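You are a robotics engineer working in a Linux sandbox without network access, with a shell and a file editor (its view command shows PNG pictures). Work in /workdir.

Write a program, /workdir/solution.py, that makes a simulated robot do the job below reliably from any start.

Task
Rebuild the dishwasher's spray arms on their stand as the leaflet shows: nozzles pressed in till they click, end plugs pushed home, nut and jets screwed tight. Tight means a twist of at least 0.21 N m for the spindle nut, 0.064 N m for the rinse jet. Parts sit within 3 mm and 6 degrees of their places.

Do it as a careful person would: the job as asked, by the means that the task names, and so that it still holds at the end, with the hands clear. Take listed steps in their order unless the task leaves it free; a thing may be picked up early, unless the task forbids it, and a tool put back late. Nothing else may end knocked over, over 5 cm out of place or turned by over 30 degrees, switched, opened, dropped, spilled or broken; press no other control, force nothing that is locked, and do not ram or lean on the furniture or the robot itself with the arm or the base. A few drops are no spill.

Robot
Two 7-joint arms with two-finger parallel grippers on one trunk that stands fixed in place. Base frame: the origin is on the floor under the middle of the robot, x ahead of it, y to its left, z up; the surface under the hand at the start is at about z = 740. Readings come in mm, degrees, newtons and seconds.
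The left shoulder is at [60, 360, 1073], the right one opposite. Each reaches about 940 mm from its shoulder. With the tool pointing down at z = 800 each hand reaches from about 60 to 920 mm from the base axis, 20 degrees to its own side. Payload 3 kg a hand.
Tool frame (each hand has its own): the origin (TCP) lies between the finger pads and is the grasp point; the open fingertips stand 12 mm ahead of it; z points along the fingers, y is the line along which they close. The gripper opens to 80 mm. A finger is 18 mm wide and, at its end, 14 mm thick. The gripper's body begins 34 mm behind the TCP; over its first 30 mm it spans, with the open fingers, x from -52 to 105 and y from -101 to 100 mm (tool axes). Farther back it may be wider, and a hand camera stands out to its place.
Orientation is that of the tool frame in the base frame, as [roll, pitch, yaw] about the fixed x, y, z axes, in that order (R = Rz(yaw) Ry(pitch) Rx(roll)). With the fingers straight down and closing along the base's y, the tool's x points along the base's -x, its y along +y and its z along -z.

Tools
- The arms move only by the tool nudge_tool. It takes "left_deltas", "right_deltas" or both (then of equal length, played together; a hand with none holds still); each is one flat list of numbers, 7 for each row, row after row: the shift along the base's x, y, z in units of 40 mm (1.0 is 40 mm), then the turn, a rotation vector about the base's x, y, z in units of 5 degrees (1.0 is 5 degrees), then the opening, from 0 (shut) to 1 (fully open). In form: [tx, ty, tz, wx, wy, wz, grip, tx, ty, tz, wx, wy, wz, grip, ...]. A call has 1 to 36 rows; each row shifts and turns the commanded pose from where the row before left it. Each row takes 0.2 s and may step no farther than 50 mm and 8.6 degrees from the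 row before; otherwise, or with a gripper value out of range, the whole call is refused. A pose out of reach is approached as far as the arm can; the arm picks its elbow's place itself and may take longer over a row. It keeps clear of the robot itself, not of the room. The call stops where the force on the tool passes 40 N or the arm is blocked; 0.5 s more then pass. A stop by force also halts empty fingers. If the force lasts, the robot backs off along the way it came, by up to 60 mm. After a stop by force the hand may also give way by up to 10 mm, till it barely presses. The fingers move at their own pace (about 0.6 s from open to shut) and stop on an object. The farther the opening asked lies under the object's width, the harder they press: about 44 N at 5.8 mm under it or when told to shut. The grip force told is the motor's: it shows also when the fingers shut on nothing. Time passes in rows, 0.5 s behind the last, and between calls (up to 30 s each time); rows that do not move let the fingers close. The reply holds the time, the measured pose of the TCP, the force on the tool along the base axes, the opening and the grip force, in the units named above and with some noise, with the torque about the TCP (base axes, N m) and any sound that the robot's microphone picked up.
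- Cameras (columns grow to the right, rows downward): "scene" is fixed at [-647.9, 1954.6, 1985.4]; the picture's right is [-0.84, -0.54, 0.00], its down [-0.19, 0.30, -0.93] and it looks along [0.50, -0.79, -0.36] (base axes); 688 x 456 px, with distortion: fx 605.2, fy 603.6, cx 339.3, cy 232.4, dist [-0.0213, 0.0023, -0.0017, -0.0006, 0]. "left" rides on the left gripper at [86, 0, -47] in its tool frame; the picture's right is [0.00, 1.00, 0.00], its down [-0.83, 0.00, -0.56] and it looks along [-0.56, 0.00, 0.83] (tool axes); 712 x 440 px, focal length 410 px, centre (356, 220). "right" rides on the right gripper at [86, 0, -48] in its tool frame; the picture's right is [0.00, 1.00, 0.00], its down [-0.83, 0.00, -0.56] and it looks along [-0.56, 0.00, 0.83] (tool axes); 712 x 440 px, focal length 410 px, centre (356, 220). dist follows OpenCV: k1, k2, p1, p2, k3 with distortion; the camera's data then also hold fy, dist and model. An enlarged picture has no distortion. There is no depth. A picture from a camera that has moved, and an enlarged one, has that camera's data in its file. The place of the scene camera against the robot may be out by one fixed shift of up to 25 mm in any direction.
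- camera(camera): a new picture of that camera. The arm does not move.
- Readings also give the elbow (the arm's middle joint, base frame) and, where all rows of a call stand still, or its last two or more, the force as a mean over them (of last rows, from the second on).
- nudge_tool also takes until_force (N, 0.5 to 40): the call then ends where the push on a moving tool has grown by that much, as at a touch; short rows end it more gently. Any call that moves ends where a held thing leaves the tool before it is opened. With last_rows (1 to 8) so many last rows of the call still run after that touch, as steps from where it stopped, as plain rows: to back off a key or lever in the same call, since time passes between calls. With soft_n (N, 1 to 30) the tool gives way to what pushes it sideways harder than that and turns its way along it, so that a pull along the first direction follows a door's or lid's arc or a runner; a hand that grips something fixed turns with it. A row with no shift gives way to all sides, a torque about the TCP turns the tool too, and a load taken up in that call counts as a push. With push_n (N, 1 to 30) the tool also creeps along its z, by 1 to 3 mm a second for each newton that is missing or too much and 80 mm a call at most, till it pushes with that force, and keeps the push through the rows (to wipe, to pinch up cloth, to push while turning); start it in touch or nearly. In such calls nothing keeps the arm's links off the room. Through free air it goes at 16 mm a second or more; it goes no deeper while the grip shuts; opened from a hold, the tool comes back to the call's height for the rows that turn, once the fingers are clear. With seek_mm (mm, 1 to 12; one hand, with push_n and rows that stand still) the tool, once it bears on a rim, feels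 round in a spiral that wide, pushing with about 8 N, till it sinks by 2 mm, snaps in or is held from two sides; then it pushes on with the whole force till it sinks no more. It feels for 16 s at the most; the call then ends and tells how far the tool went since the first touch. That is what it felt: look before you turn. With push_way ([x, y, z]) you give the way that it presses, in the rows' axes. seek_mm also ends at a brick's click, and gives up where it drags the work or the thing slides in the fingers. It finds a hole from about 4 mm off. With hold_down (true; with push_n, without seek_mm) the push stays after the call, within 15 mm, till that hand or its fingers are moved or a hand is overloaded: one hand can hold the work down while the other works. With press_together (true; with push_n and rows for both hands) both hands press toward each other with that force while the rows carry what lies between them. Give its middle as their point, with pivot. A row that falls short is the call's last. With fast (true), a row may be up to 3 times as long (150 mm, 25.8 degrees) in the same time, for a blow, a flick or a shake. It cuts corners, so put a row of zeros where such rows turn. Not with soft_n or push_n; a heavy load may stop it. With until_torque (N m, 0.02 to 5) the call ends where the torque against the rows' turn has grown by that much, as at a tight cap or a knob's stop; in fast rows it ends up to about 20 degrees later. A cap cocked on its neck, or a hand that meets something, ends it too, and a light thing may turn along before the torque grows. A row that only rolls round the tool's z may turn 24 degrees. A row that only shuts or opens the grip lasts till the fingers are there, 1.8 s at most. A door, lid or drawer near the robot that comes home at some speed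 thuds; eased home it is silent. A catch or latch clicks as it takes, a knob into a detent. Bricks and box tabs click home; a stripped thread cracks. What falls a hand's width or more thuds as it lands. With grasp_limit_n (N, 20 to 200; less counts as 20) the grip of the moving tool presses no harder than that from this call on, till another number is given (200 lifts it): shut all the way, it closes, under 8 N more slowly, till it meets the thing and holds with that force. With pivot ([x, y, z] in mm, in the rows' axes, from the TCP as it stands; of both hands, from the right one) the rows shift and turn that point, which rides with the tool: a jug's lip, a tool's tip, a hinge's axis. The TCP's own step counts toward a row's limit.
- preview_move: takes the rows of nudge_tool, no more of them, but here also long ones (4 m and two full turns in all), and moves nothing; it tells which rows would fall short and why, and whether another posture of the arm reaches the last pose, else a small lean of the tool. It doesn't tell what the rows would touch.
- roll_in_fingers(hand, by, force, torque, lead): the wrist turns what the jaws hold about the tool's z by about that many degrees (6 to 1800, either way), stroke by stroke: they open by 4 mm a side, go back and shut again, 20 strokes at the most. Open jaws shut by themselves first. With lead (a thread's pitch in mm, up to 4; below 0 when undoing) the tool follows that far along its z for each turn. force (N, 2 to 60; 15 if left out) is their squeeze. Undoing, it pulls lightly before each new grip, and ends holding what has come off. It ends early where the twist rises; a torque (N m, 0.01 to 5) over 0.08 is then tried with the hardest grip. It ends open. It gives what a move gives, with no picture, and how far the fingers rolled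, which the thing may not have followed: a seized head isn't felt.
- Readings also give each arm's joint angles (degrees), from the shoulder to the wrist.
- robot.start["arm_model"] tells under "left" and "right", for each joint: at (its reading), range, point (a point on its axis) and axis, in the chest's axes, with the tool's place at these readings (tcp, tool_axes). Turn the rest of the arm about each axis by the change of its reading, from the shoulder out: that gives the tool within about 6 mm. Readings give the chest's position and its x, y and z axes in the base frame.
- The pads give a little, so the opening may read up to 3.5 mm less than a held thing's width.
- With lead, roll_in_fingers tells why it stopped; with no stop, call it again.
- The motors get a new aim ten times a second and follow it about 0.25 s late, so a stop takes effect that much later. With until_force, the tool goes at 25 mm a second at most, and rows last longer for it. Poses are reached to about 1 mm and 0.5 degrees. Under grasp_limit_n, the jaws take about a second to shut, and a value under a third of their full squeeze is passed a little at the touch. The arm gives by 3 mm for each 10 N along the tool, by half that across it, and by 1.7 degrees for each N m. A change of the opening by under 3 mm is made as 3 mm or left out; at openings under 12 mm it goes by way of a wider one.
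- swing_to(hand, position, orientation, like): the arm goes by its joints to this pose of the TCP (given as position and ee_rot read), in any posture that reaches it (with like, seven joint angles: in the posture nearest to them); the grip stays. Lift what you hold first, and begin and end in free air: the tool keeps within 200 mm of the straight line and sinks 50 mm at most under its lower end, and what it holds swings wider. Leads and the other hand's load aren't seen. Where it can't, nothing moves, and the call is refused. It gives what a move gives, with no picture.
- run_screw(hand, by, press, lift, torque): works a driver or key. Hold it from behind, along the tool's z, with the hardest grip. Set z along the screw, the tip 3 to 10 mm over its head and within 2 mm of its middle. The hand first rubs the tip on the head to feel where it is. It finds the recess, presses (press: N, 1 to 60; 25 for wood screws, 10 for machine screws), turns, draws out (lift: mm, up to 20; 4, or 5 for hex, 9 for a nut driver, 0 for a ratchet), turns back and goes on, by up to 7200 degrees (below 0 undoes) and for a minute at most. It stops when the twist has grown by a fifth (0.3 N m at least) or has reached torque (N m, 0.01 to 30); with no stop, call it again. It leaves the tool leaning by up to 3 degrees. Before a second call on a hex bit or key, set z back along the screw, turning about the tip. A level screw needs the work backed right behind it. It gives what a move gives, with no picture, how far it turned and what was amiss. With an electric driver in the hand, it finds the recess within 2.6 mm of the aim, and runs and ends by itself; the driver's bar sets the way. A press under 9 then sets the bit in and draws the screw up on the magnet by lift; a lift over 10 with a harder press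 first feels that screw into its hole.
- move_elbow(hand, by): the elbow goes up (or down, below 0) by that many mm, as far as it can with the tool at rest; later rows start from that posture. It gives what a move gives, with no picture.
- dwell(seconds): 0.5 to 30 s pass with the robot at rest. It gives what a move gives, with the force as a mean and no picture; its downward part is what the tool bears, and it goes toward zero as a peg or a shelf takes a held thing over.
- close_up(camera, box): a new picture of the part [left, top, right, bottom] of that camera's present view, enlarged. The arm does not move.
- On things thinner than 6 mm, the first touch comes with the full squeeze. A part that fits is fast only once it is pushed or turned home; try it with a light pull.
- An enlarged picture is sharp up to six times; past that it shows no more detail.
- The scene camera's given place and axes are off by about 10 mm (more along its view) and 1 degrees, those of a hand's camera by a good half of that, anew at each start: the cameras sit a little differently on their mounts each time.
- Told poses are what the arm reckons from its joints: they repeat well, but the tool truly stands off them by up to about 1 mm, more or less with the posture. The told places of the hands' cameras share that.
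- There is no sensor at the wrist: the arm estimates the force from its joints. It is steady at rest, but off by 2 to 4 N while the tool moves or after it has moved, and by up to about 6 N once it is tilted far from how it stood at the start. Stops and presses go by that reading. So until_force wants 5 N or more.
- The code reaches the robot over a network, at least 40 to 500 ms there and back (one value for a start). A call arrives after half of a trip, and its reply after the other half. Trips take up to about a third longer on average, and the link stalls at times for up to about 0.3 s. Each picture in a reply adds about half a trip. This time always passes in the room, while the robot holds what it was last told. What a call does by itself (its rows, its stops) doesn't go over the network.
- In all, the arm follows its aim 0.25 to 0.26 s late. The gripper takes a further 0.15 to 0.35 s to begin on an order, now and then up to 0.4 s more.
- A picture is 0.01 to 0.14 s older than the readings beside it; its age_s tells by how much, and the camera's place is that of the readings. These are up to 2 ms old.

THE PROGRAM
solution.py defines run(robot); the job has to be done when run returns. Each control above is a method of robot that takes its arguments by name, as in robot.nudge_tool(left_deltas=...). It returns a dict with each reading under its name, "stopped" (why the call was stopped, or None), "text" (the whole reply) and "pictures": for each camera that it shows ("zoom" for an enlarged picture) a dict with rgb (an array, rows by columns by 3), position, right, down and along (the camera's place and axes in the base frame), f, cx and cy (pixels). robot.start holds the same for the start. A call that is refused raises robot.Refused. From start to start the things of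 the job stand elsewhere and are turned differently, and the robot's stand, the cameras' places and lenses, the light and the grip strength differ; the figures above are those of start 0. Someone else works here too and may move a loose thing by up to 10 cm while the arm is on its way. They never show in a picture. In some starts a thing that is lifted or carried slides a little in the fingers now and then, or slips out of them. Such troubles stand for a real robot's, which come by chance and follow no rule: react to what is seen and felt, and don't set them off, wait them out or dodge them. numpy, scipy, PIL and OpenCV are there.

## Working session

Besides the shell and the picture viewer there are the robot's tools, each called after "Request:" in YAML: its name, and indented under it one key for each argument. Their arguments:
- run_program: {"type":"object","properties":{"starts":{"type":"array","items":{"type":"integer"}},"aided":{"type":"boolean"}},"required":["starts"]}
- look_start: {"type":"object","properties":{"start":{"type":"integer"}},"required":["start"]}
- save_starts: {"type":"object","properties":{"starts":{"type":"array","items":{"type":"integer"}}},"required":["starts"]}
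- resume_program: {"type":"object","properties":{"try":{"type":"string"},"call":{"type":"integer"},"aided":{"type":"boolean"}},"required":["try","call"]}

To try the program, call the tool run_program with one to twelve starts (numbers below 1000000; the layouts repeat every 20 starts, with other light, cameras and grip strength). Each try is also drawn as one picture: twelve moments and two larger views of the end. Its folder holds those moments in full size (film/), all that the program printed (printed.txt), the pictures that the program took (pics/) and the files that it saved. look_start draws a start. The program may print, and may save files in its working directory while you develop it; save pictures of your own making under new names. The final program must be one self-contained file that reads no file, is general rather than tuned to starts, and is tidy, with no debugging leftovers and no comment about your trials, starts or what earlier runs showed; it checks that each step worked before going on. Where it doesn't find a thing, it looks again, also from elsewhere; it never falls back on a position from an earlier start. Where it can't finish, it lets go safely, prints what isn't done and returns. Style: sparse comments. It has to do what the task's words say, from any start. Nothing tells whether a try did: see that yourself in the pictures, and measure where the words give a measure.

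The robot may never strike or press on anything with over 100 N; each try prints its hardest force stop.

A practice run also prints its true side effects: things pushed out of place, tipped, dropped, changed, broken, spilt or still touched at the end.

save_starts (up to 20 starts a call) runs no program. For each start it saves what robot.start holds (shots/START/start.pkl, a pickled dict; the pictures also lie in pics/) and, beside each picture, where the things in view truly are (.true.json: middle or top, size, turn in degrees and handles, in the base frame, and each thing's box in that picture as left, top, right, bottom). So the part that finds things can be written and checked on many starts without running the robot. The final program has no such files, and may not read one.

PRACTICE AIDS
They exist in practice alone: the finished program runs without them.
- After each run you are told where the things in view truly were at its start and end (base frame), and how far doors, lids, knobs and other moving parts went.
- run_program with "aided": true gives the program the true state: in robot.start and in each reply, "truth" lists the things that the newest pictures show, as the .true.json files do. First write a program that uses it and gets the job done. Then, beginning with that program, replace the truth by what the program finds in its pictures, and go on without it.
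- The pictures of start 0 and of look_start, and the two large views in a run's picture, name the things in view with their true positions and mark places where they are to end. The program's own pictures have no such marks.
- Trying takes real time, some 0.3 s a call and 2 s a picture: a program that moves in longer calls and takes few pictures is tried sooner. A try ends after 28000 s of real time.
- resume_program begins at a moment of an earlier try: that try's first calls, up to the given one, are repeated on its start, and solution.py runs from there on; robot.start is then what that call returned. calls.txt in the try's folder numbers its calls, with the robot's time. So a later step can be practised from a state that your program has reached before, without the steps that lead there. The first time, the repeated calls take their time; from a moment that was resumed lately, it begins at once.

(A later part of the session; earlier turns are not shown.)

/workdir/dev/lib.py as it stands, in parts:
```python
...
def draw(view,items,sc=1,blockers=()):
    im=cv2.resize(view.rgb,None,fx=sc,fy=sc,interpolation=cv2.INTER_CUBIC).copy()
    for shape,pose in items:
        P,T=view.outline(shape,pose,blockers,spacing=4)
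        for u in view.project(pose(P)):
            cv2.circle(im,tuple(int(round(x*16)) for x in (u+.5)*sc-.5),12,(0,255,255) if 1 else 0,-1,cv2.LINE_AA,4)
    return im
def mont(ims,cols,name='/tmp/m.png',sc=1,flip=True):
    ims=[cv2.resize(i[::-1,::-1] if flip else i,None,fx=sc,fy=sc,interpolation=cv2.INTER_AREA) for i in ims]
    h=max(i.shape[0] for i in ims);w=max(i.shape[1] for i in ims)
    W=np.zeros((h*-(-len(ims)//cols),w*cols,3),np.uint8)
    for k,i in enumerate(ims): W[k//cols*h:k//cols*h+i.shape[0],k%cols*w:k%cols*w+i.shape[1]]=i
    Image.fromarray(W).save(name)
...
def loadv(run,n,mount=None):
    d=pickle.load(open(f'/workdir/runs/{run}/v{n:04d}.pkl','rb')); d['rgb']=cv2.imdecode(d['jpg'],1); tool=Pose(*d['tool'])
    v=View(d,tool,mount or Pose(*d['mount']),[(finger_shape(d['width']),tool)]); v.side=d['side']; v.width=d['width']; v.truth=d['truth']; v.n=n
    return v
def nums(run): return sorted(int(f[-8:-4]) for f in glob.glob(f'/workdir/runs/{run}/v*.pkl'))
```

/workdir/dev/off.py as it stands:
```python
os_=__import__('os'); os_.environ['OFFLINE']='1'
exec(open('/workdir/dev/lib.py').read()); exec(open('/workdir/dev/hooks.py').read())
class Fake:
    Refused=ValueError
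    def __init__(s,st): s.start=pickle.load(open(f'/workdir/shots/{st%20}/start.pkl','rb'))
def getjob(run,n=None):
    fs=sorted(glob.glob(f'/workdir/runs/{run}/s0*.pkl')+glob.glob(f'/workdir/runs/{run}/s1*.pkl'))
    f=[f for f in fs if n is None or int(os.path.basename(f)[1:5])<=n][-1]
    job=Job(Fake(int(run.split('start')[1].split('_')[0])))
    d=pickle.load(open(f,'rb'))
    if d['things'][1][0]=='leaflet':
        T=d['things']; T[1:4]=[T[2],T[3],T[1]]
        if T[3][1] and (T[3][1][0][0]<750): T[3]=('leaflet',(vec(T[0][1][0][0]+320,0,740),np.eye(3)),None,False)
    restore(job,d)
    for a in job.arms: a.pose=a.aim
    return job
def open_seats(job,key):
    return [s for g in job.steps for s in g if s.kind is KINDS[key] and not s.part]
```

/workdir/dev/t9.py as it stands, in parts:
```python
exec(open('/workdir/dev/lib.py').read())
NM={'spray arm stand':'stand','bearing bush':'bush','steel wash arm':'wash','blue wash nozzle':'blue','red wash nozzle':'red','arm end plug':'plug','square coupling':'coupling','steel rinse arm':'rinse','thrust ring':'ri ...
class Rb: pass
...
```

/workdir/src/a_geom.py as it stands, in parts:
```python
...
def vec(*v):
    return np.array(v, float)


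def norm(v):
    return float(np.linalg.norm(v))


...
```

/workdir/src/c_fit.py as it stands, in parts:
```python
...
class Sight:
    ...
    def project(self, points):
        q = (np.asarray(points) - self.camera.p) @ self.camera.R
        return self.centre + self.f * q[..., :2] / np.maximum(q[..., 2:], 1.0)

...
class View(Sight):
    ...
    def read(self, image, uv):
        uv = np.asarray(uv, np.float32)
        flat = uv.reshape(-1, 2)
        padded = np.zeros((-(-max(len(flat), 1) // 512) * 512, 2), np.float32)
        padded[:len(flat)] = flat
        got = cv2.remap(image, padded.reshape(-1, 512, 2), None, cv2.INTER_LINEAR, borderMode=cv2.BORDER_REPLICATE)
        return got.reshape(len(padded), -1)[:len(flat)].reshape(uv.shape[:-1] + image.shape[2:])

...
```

View /tmp/m.png

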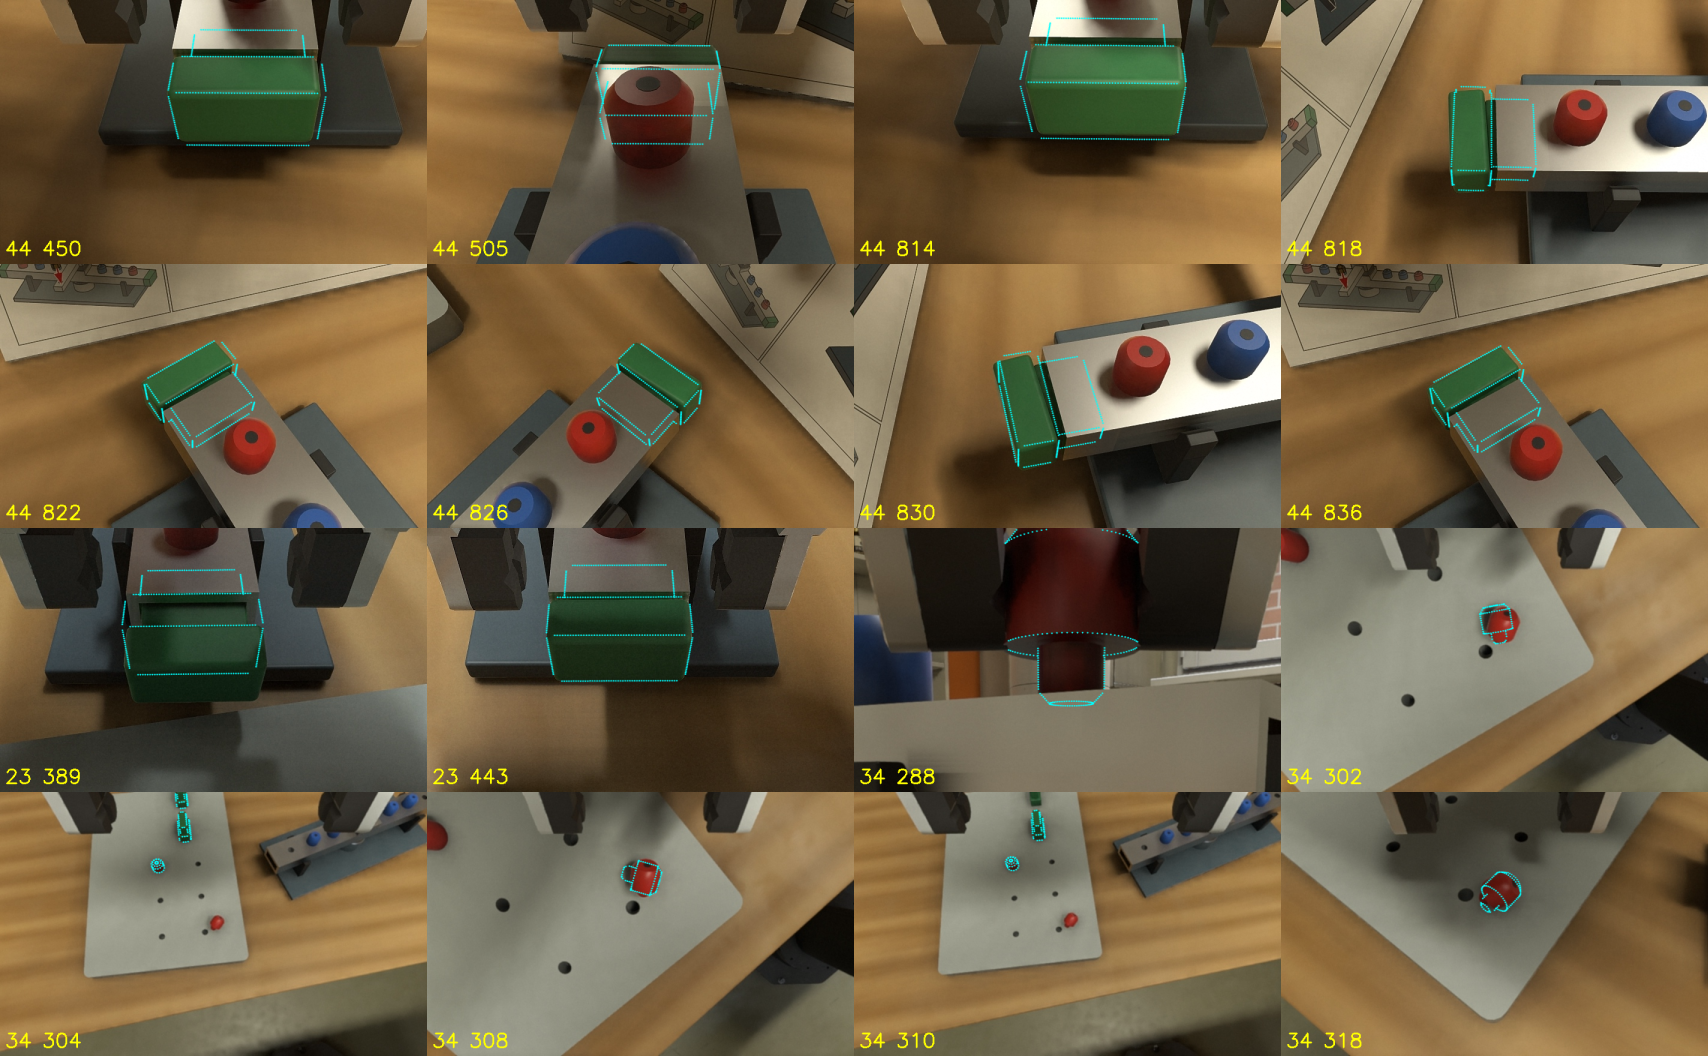

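```bash
cd /workdir; W=150 dev/lg 035_start23 368 | grep -av 'preview\|None$\|TRUTH' | head -22; cat > /tmp/t.py <<'EOF'
exec(open('/workdir/dev/off.py').read())
ims=[]
for n in (302,308,318,324,330,340):
    n=min(nums('035_start34'),key=lambda k:abs(k-n)); v=loadv('035_start34',n)
    t=min([t for t in v.truth if 'red' in t['name']],key=lambda t:norm(vec(*t['centre'])-vec(535,264,769))); print(n,t)
    uv=v.project(vec(*t['centre'])[None])[0].astype(int); im=draw(v,[]); c=im[max(0,uv[1]-55):uv[1]+55,max(0,uv[0]-89):uv[0]+89]
    ims.append(cv2.resize(c,(712,440),interpolation=cv2.INTER_CUBIC)[::-1,::-1].copy())
mont(ims,3,sc=.5,flip=False)
EOF
python3 /tmp/t.py | cut -c1-200
```

```text
[368 705s] sight 368 stand [ 1.36  1.44 -0.04 -0.    0.    0.19] 0.82
[370 708s]    hyp [-0.22  0.   -0.42 -0.   -0.   -0.  ] 0.85
[370 708s] load 370 end plug [-0.22  0.   -0.42 -0.   -0.   -0.  ] 0.85 35.5
[371 708s] sight 371 stand [ 0.14  0.26 -0.07  0.    0.    0.16] 0.74
[371 708s] sight 371 wash arm [-0.57 -0.33  0.01 -0.   -0.   -0.03] 0.84
[372 708s] mouth 372 wash arm [ 0.01 -0.06 -0.02] 0.85
[374 713s] over [-0.31 -0.06 -0.02 -0.11 -0.04 -0.03] [0.4 0.7 1.9]
[375 716s]   . nudge_tool {'left_deltas': 15, 'until_force': 6} [509.2, 246.0, 787.8] [-179.9, -0.1, 81.7] F[0.9, 1.8, -0.9] T[-0.09, 0.09, -0.03] w35
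[375 716s] advance 1 6 True 12.0 [ 0.9  1.8 -0.9] False
[377 727s]   . nudge_tool {'left_deltas': 4, 'push_n': 9, 'push_way': [-0.14550359147798758, -0.98935620764056, -0.0017318400833968301], 'seek_mm': 3}
[379 730s]   . nudge_tool {'left_deltas': 5, 'until_force': 6} [510.3, 239.4, 791.3] [-179.3, 0.0, 81.6] F[0.5, 2.9, 0.1] T[-0.12, 0.16, -0.12] w35.5 
[379 730s] advance 1 6 True 5.7 [0.5 2.9 0.1] False
[381 748s]   . nudge_tool {'left_deltas': 4, 'push_n': 9, 'push_way': [-0.14550359147798758, -0.98935620764056, -0.0017318400833968301], 'seek_mm': 3}
[383 750s]   . nudge_tool {'left_deltas': 2, 'until_force': 6} [507.4, 236.4, 791.0] [-179.6, 0.9, 81.4] F[1.0, 8.0, 1.1] T[-0.5, -0.1, 0.14] w35.5 g3
[383 750s] advance 1 6 False 2.2 [1.  8.  1.1] False
[384 753s]   . nudge_tool {'left_deltas': 13, 'until_force': 11} [507.4, 233.1, 790.8] [-179.7, 1.4, 81.6] F[1.4, 3.6, 0.9] T[-0.28, 0.23, 0.02] w35.5
[384 753s] advance -10 11 True -1.1 [1.4 3.6 0.9] False
[388 756s] sight 388 wash arm [-3.08 -4.25  0.01  0.    0.   -0.41] 0.85
[389 756s]    hyp [-0.22 -0.88 -0.12 -0.01 -0.07  0.16] 0.44
[389 756s]    hyp [ 0.77  4.77  0.07  0.09  0.02 -0.3 ] 0.4
[389 756s] inspect 389 end plug [-0.22 -0.88 -0.12 -0.01 -0.07  0.16] -0.9 0.44
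[389 756s] plan end plug left 5.2 RELAY [658.36 306.46 759.92] [-89. -15.] [645.     0.   747.79] [60. 45.] [-2.19  0.   15.16] 36 7.0
302 {'name': 'red wash nozzle', 'centre': [535.0, 264.0, 769.0], 'size': [17.0, 17.0, 21.0], 'yaw': -175.0, 'tilt': 53, 'foot_top_z': [753.0, 785.0]}
308 {'name': 'red wash nozzle', 'centre': [535.0, 264.0, 769.0], 'size': [17.0, 17.0, 21.0], 'yaw': -175.0, 'tilt': 53, 'foot_top_z': [753.0, 785.0]}
318 {'name': 'red wash nozzle', 'centre': [535.0, 264.0, 769.0], 'size': [17.0, 17.0, 21.0], 'yaw': -175.0, 'tilt': 53, 'foot_top_z': [753.0, 785.0]}
324 {'name': 'red wash nozzle', 'centre': [535.0, 264.0, 769.0], 'size': [17.0, 17.0, 21.0], 'yaw': -175.0, 'tilt': 53, 'foot_top_z': [753.0, 785.0]}
330 {'name': 'red wash nozzle', 'centre': [535.0, 264.0, 769.0], 'size': [17.0, 17.0, 21.0], 'yaw': -175.0, 'tilt': 53, 'foot_top_z': [753.0, 785.0]}
340 {'name': 'red wash nozzle', 'centre': [535.0, 264.0, 769.0], 'size': [17.0, 17.0, 21.0], 'yaw': -175.0, 'tilt': 53, 'foot_top_z': [753.0, 785.0]}Traceback (most recent call last):
  File "/tmp/t.py", line 7, in <module>
    ims.append(cv2.resize(c,(712,440),interpolation=cv2.INTER_CUBIC)[::-1,::-1].copy())
               ~~~~~~~~~~^^^^^^^^^^^^^^^^^^^^^^^^^^^^^^^^^^^^^^^^^^^
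cv2.error: OpenCV(4.12.0) /io/opencv/modules/imgproc/src/resize.cpp:4208: error: (-215:Assertion failed) !ssize.empty() in function 'resize'
```

View /tmp/m.png

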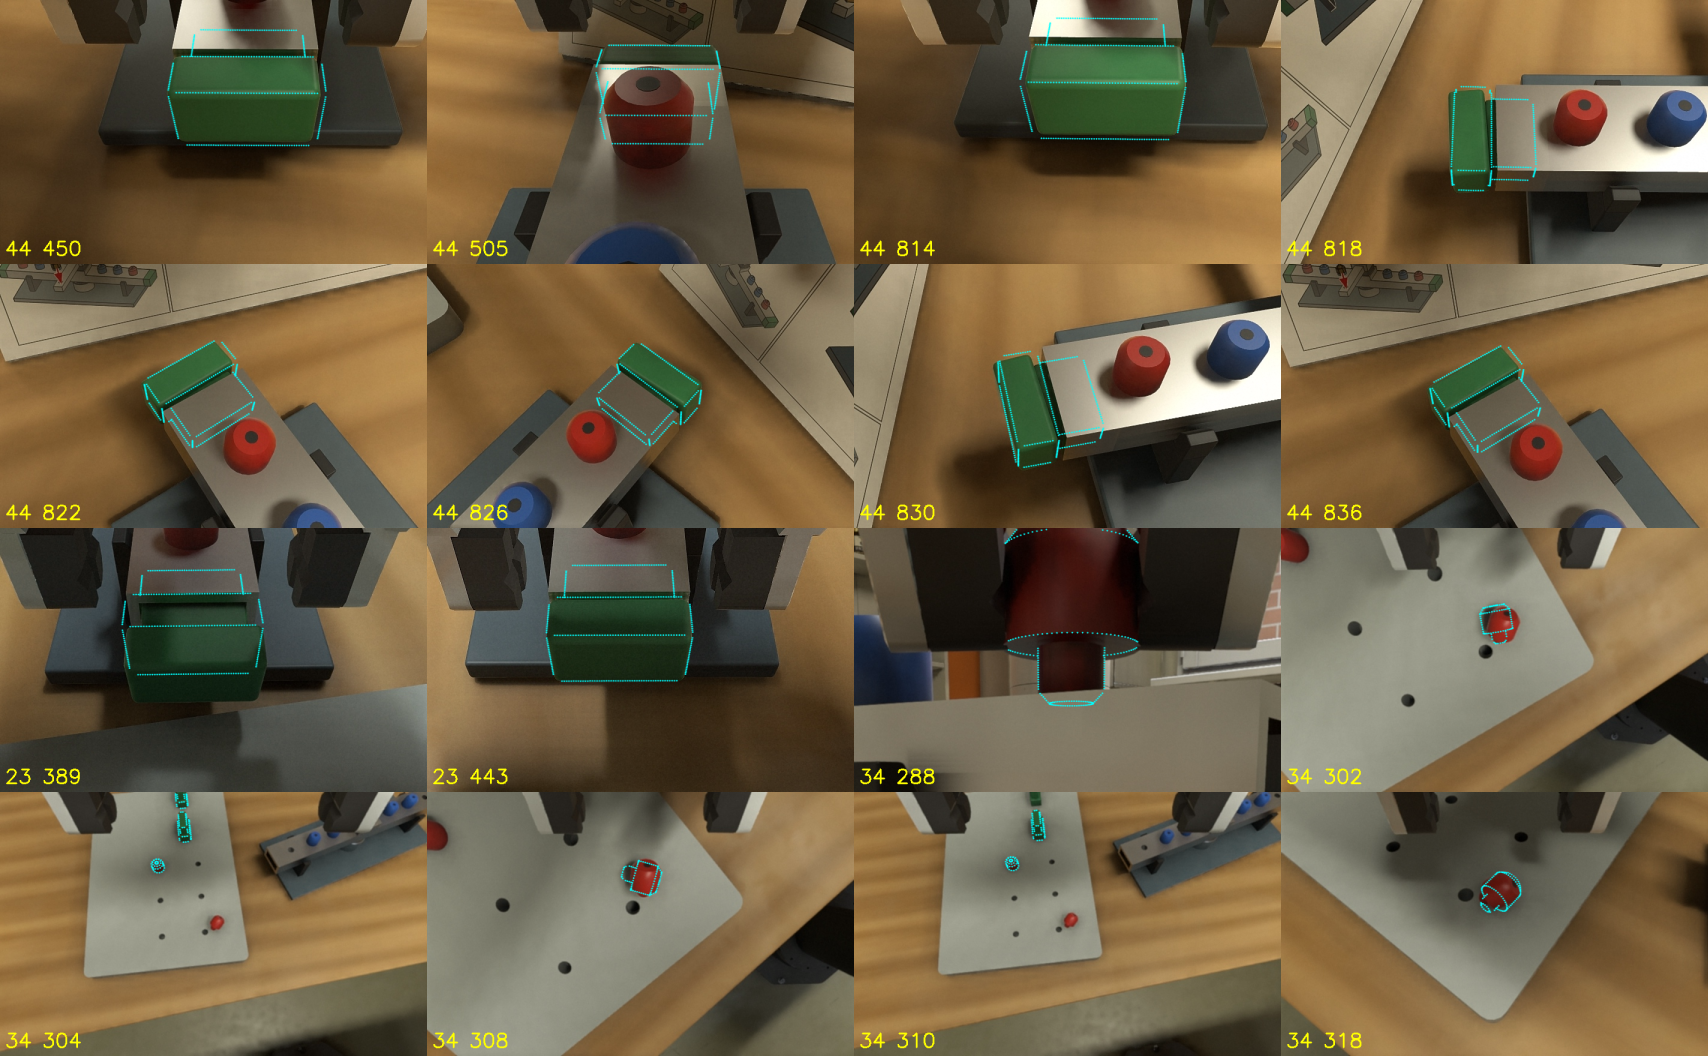

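```bash
cd /workdir; F='hyp\|preview\|  \. \|None$\|sight'; W=130 dev/lg 035_start23 490 | grep -av "$F" | grep -av "advance\|over\|mouth" | head -24 | sed "s/'spray arm stand'//; s/'steel wash arm'//"; W=130 dev/lg 035_start23 655 | grep -av "$F" | head -12; echo;  W=130 dev/lg 035_start25 680 | grep -av "$F" | head -32
```

```text
[492 937s] inspect 492 square coupling [-0.52  0.12  1.67 -0.47 -0.46 -0.42] 1.7 0.68
[496 942s] inspect 496 square coupling [-0.47 -0.73  1.75  0.17 -0.13 -0.07] 1.7 0.59
[500 947s] inspect 500 square coupling [-0.27 -0.22  0.52  0.15 -0.01 -0.24] 0.5 0.75
[500 947s] plan rinse arm right 0.5 final [ 509.9  -313.72  759.92] [-9.  7.] [482.78  74.96 811.59] [-9.  8.] [ 0.93  0.   15.09]
[511 969s] grip rinse arm 31.8 31.8 [ 0.32 -0.36  0.11  0.24  0.26  0.07]
[516 977s] load 516 rinse arm [-0.08  0.2   0.04  0.   -0.34 -0.  ] 0.82 31.8
[550 1064s] load 550 rinse arm [ 0.2  -0.09  0.33 -0.    0.1  -0.  ] 0.61 31.7
[584 1157s] load 584 rinse arm [ 0.12  0.02  0.23  0.    0.46 -0.  ] 0.66 31.7
[614 1225s] TROUBLE the rinse arm did not go on
[619 1238s] laid [ 0.52  0.04  2.21 -0.05 -0.3  -0.01] [ 0.7 -1.6  1.9]
[623 1248s] plan rinse arm right 0.6 final [ 509.06 -314.79  759.9 ] [-9.  7.] [480.52  71.64 811.34] [171.   7.] [ 0.93  0.   15.
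[632 1259s] grip rinse arm 31.8 31.8 [-0.03 -0.28  0.33 -0.08  0.11  0.02]
[634 1262s] TROUBLE the right arm did not get through (stopped in row 3 (right hand): the held thing left the tool; the commanded 
[638 1268s] found rinse arm [ 509.9 -290.5  760. ] z[0. 0. 1.] yaw 169.6 0.72
[638 1268s] plan rinse arm right 0.6 final [ 509.87 -290.5   759.99] [-10.   7.] [480.52  71.64 811.34] [171.   7.] [ 0.93  0.   1
[649 1290s] grip rinse arm 31.8 31.8 [ 0.14 -0.08 -0.24  0.26 -0.25 -0.23]
[651 1293s] TROUBLE the right arm did not get through (stopped in row 3 (right hand): the held thing left the tool; the commanded 
[655 1300s] found rinse arm [ 512.5 -281.   760. ] z[0. 0. 1.] yaw 164.0 0.7
[655 1300s] plan rinse arm right 0.6 final [ 512.5  -281.05  759.99] [-16.   7.] [480.52  71.64 811.34] [171.   7.] [ 0.93  0.   1
[666 1323s] grip rinse arm 31.8 31.8 [ 0.32  0.89  0.44 -0.19  0.05  0.06]
[672 1336s] load 672 rinse arm [-0.17  0.23 -0.12  0.   -0.01 -0.  ] 0.8 31.8
[686 1356s] inspect 686 rinse arm [ 0.2   0.45  0.11 -0.12  0.1  -0.08] 0.1 0.85
[686 1356s] TRUTH [(, [481.0, 69.0, 793.0], 81.0, 0), (, [481.0, 69.0, 788.0], -99.0, 0), ('steel
[686 1356s] plan thrust ring right 3.1 final [ 481.61 -175.3   759.78] [165.  -7.] [479.72  68.8  827.28] [171.  -8.] [-1.27  0.  
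[655 1300s] found rinse arm [ 512.5 -281.   760. ] z[0. 0. 1.] yaw 164.0 0.7
[655 1300s] plan rinse arm right 0.6 final [ 512.5  -281.05  759.99] [-16.   7.] [480.52  71.64 811.34] [171.   7.] [ 0.93  0.   1
[666 1323s] grip rinse arm 31.8 31.8 [ 0.32  0.89  0.44 -0.19  0.05  0.06]
[672 1336s] load 672 rinse arm [-0.17  0.23 -0.12  0.   -0.01 -0.  ] 0.8 31.8
[674 1336s] mouth 674 stand [ 0.08 -0.12 -0.25] 0.77
[679 1344s] over [ 0.31 -0.33  0.06 -0.04  0.37 -0.33] [ 1.   0.  -1.1]
[680 1347s] advance 29 7 False 28.8 [ 0.3 -0.7  1. ] False
[681 1348s] advance 14 7 False 14.1 [ 2.8 -0.7  1.8] False
[682 1352s] advance -5 7 True 0.7 [0.2 0.3 1.2] False
[686 1356s] inspect 686 rinse arm [ 0.2   0.45  0.11 -0.12  0.1  -0.08] 0.1 0.85
[686 1356s] TRUTH [('spray arm stand', [481.0, 69.0, 793.0], 81.0, 0), ('steel wash arm', [481.0, 69.0, 788.0], -99.0, 0), ('steel
[686 1356s] plan thrust ring right 3.1 final [ 481.61 -175.3   759.78] [165.  -7.] [479.72  68.8  827.28] [171.  -8.] [-1.27  0.  

[683 1423s] found spindle nut [ 680.1 -354.6  760. ] z[0. 0. 1.] yaw 7.5 0.74
[683 1423s] plan spindle nut right 0.5 final [ 680.08 -354.57  760.  ] [53. -0.] [684.15 -91.7  835.88] [54. -0.] [-0.    0.   14.
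[689 1439s] found spindle nut [ 679.9 -353.8  775.7] z[ 0. -0. -1.] yaw 0.0 0.72
[689 1439s] plan spindle nut right 22.6 RELAY [ 679.87 -353.85  775.71] [-30.  45.] [ 565.   -435.    775.87] [ 90. -45.] [-6.05  
[698 1462s] grip spindle nut 30.9 31.4 [-0.16  0.2   0.26 -0.23  0.02  0.01]
[702 1475s] laid [ 0.    0.14  0.02 -0.3  -0.14  0.36] [-3.2 -2.5 -2.3]
[705 1480s] plan spindle nut right 8.9 final [ 565.   -435.    775.87] [90. 37.] [685.52 -92.18 835.88] [114. -52.] [-2.58  0.   1
[717 1503s] grip spindle nut 29.2 31.4 [ 0.31  0.07 -0.05 -0.1  -0.08 -0.46]
[722 1513s] load 722 spindle nut [ 0.15  0.37  0.26 -0.    0.   -0.  ] 0.73 29.2
[725 1520s] found stand [684.4 -91.6 740. ] z[0. 0. 1.] yaw 68.6 0.74
[729 1530s] load 729 spindle nut [ 0.01  0.02  0.02  0.   -0.    0.  ] 0.74 29.2
[732 1536s] found stand [684.2 -91.8 740. ] z[0. 0. 1.] yaw 68.6 0.72
[736 1546s] load 736 spindle nut [0.02 0.03 0.03 0.   0.   0.  ] 0.74 29.2
[739 1553s] found stand [684.1 -91.9 740. ] z[0. 0. 1.] yaw 68.6 0.72
[739 1553s] TROUBLE the spindle nut did not go on
[743 1567s] laid [-0.19 -0.23 -0.05 -0.1   0.08 -0.28] [-1.2 -1.5 -0.6]
[747 1577s] plan spindle nut right 8.9 final [ 568.25 -435.05  775.87] [90. 45.] [684.14 -91.88 836.  ] [ 84. -45.] [-2.3  0.  12.
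[759 1598s] grip spindle nut 29.2 31.4 [-0.75 -0.53  0.81 -0.    0.14  0.37]
[764 1607s] load 764 spindle nut [ 0.03  0.44  0.05 -0.   -0.    0.  ] 0.71 29.2
[766 1607s] mouth 766 stand [-0.01 -0.28  0.1 ] 0.72
[771 1617s] over [-0.55  0.19  0.09 -0.11 -0.13 -0.06] [-3.  -2.1 -3.1]
[772 1620s] advance -3 6 True 8.6 [-4.8 -3.2 -1.3] False
[777 1624s] inspect 777 spindle nut [ 0.16 -0.21  8.58  0.08  0.31  0.  ] 8.6 0.71
[777 1624s] TRUTH [('spray arm stand', [685.0, -92.0, 793.0], -111.0, 0), ('steel wash arm', [684.0, -92.0, 788.0], -111.0, 0), ('
[777 1624s] plan spindle nut right 0.4 final [683.64 -93.14 844.56] [84. -0.] [683.64 -93.14 835.98] [84. -0.] [-0.    0.   13.25]
[788 1648s] grip spindle nut 29.2 31.4 [ 0.8   0.55 -0.49 -0.22 -0.18  0.4 ]
[789 1650s] advance -3 6 True 8.6 [-2.3 -1.8 -0.2] False
[792 1719s] inspect 792 spindle nut [ 0.02  0.25  4.81  0.43 -0.16 -0.  ] 4.8 0.7
[792 1719s] rolled 0.0 8.579821043845186 4.812942147127728
[792 1719s] TRUTH [('spray arm stand', [685.0, -92.0, 793.0], -111.0, 0), ('steel wash arm', [684.0, -92.0, 788.0], -111.0, 0), ('
[795 1786s] inspect 795 spindle nut [ 0.27  0.91  1.65  0.01 -0.04  0.  ] 1.7 0.78
[795 1786s] rolled 0.0 4.812942147127728 1.6508685619630796
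```

```bash
cd /workdir; wc -l src/*.py dev/*.py; ls runs | tail -15
```

```text
   250 src/a_geom.py
   185 src/b_parts.py
   316 src/c_fit.py
   221 src/d_arm.py
   145 src/e_site.py
   251 src/f_plan.py
   192 src/g_crew.py
   632 src/h_job.py
    39 dev/base0.py
    24 dev/creep.py
    21 dev/dry.py
    57 dev/hooks.py
    50 dev/insp.py
    17 dev/leaf.py
    54 dev/lib.py
    26 dev/loads.py
    31 dev/loadtest.py
    11 dev/m1.py
     9 dev/m2.py
    15 dev/m3.py
    10 dev/m4.py
    22 dev/m_survey.py
    11 dev/mont.py
    13 dev/mv.py
    15 dev/nz.py
    18 dev/off.py
    27 dev/pl.py
     7 dev/res.py
    23 dev/slides.py
     6 dev/sub.py
    50 dev/t1.py
    15 dev/t10.py
    14 dev/t11.py
    16 dev/t12.py
    30 dev/t2.py
    29 dev/t3.py
    24 dev/t4.py
    50 dev/t5.py
    46 dev/t5b.py
    20 dev/t6.py
    26 dev/t7.py
    16 dev/t8.py
    26 dev/t9.py
    13 dev/vw.py
  3073 total
032_start53
033_start51
034_start48
035_start23
035_start25
035_start26
035_start28
035_start31
035_start34
035_start35
035_start36
035_start37
035_start38
035_start39
035_start44
```

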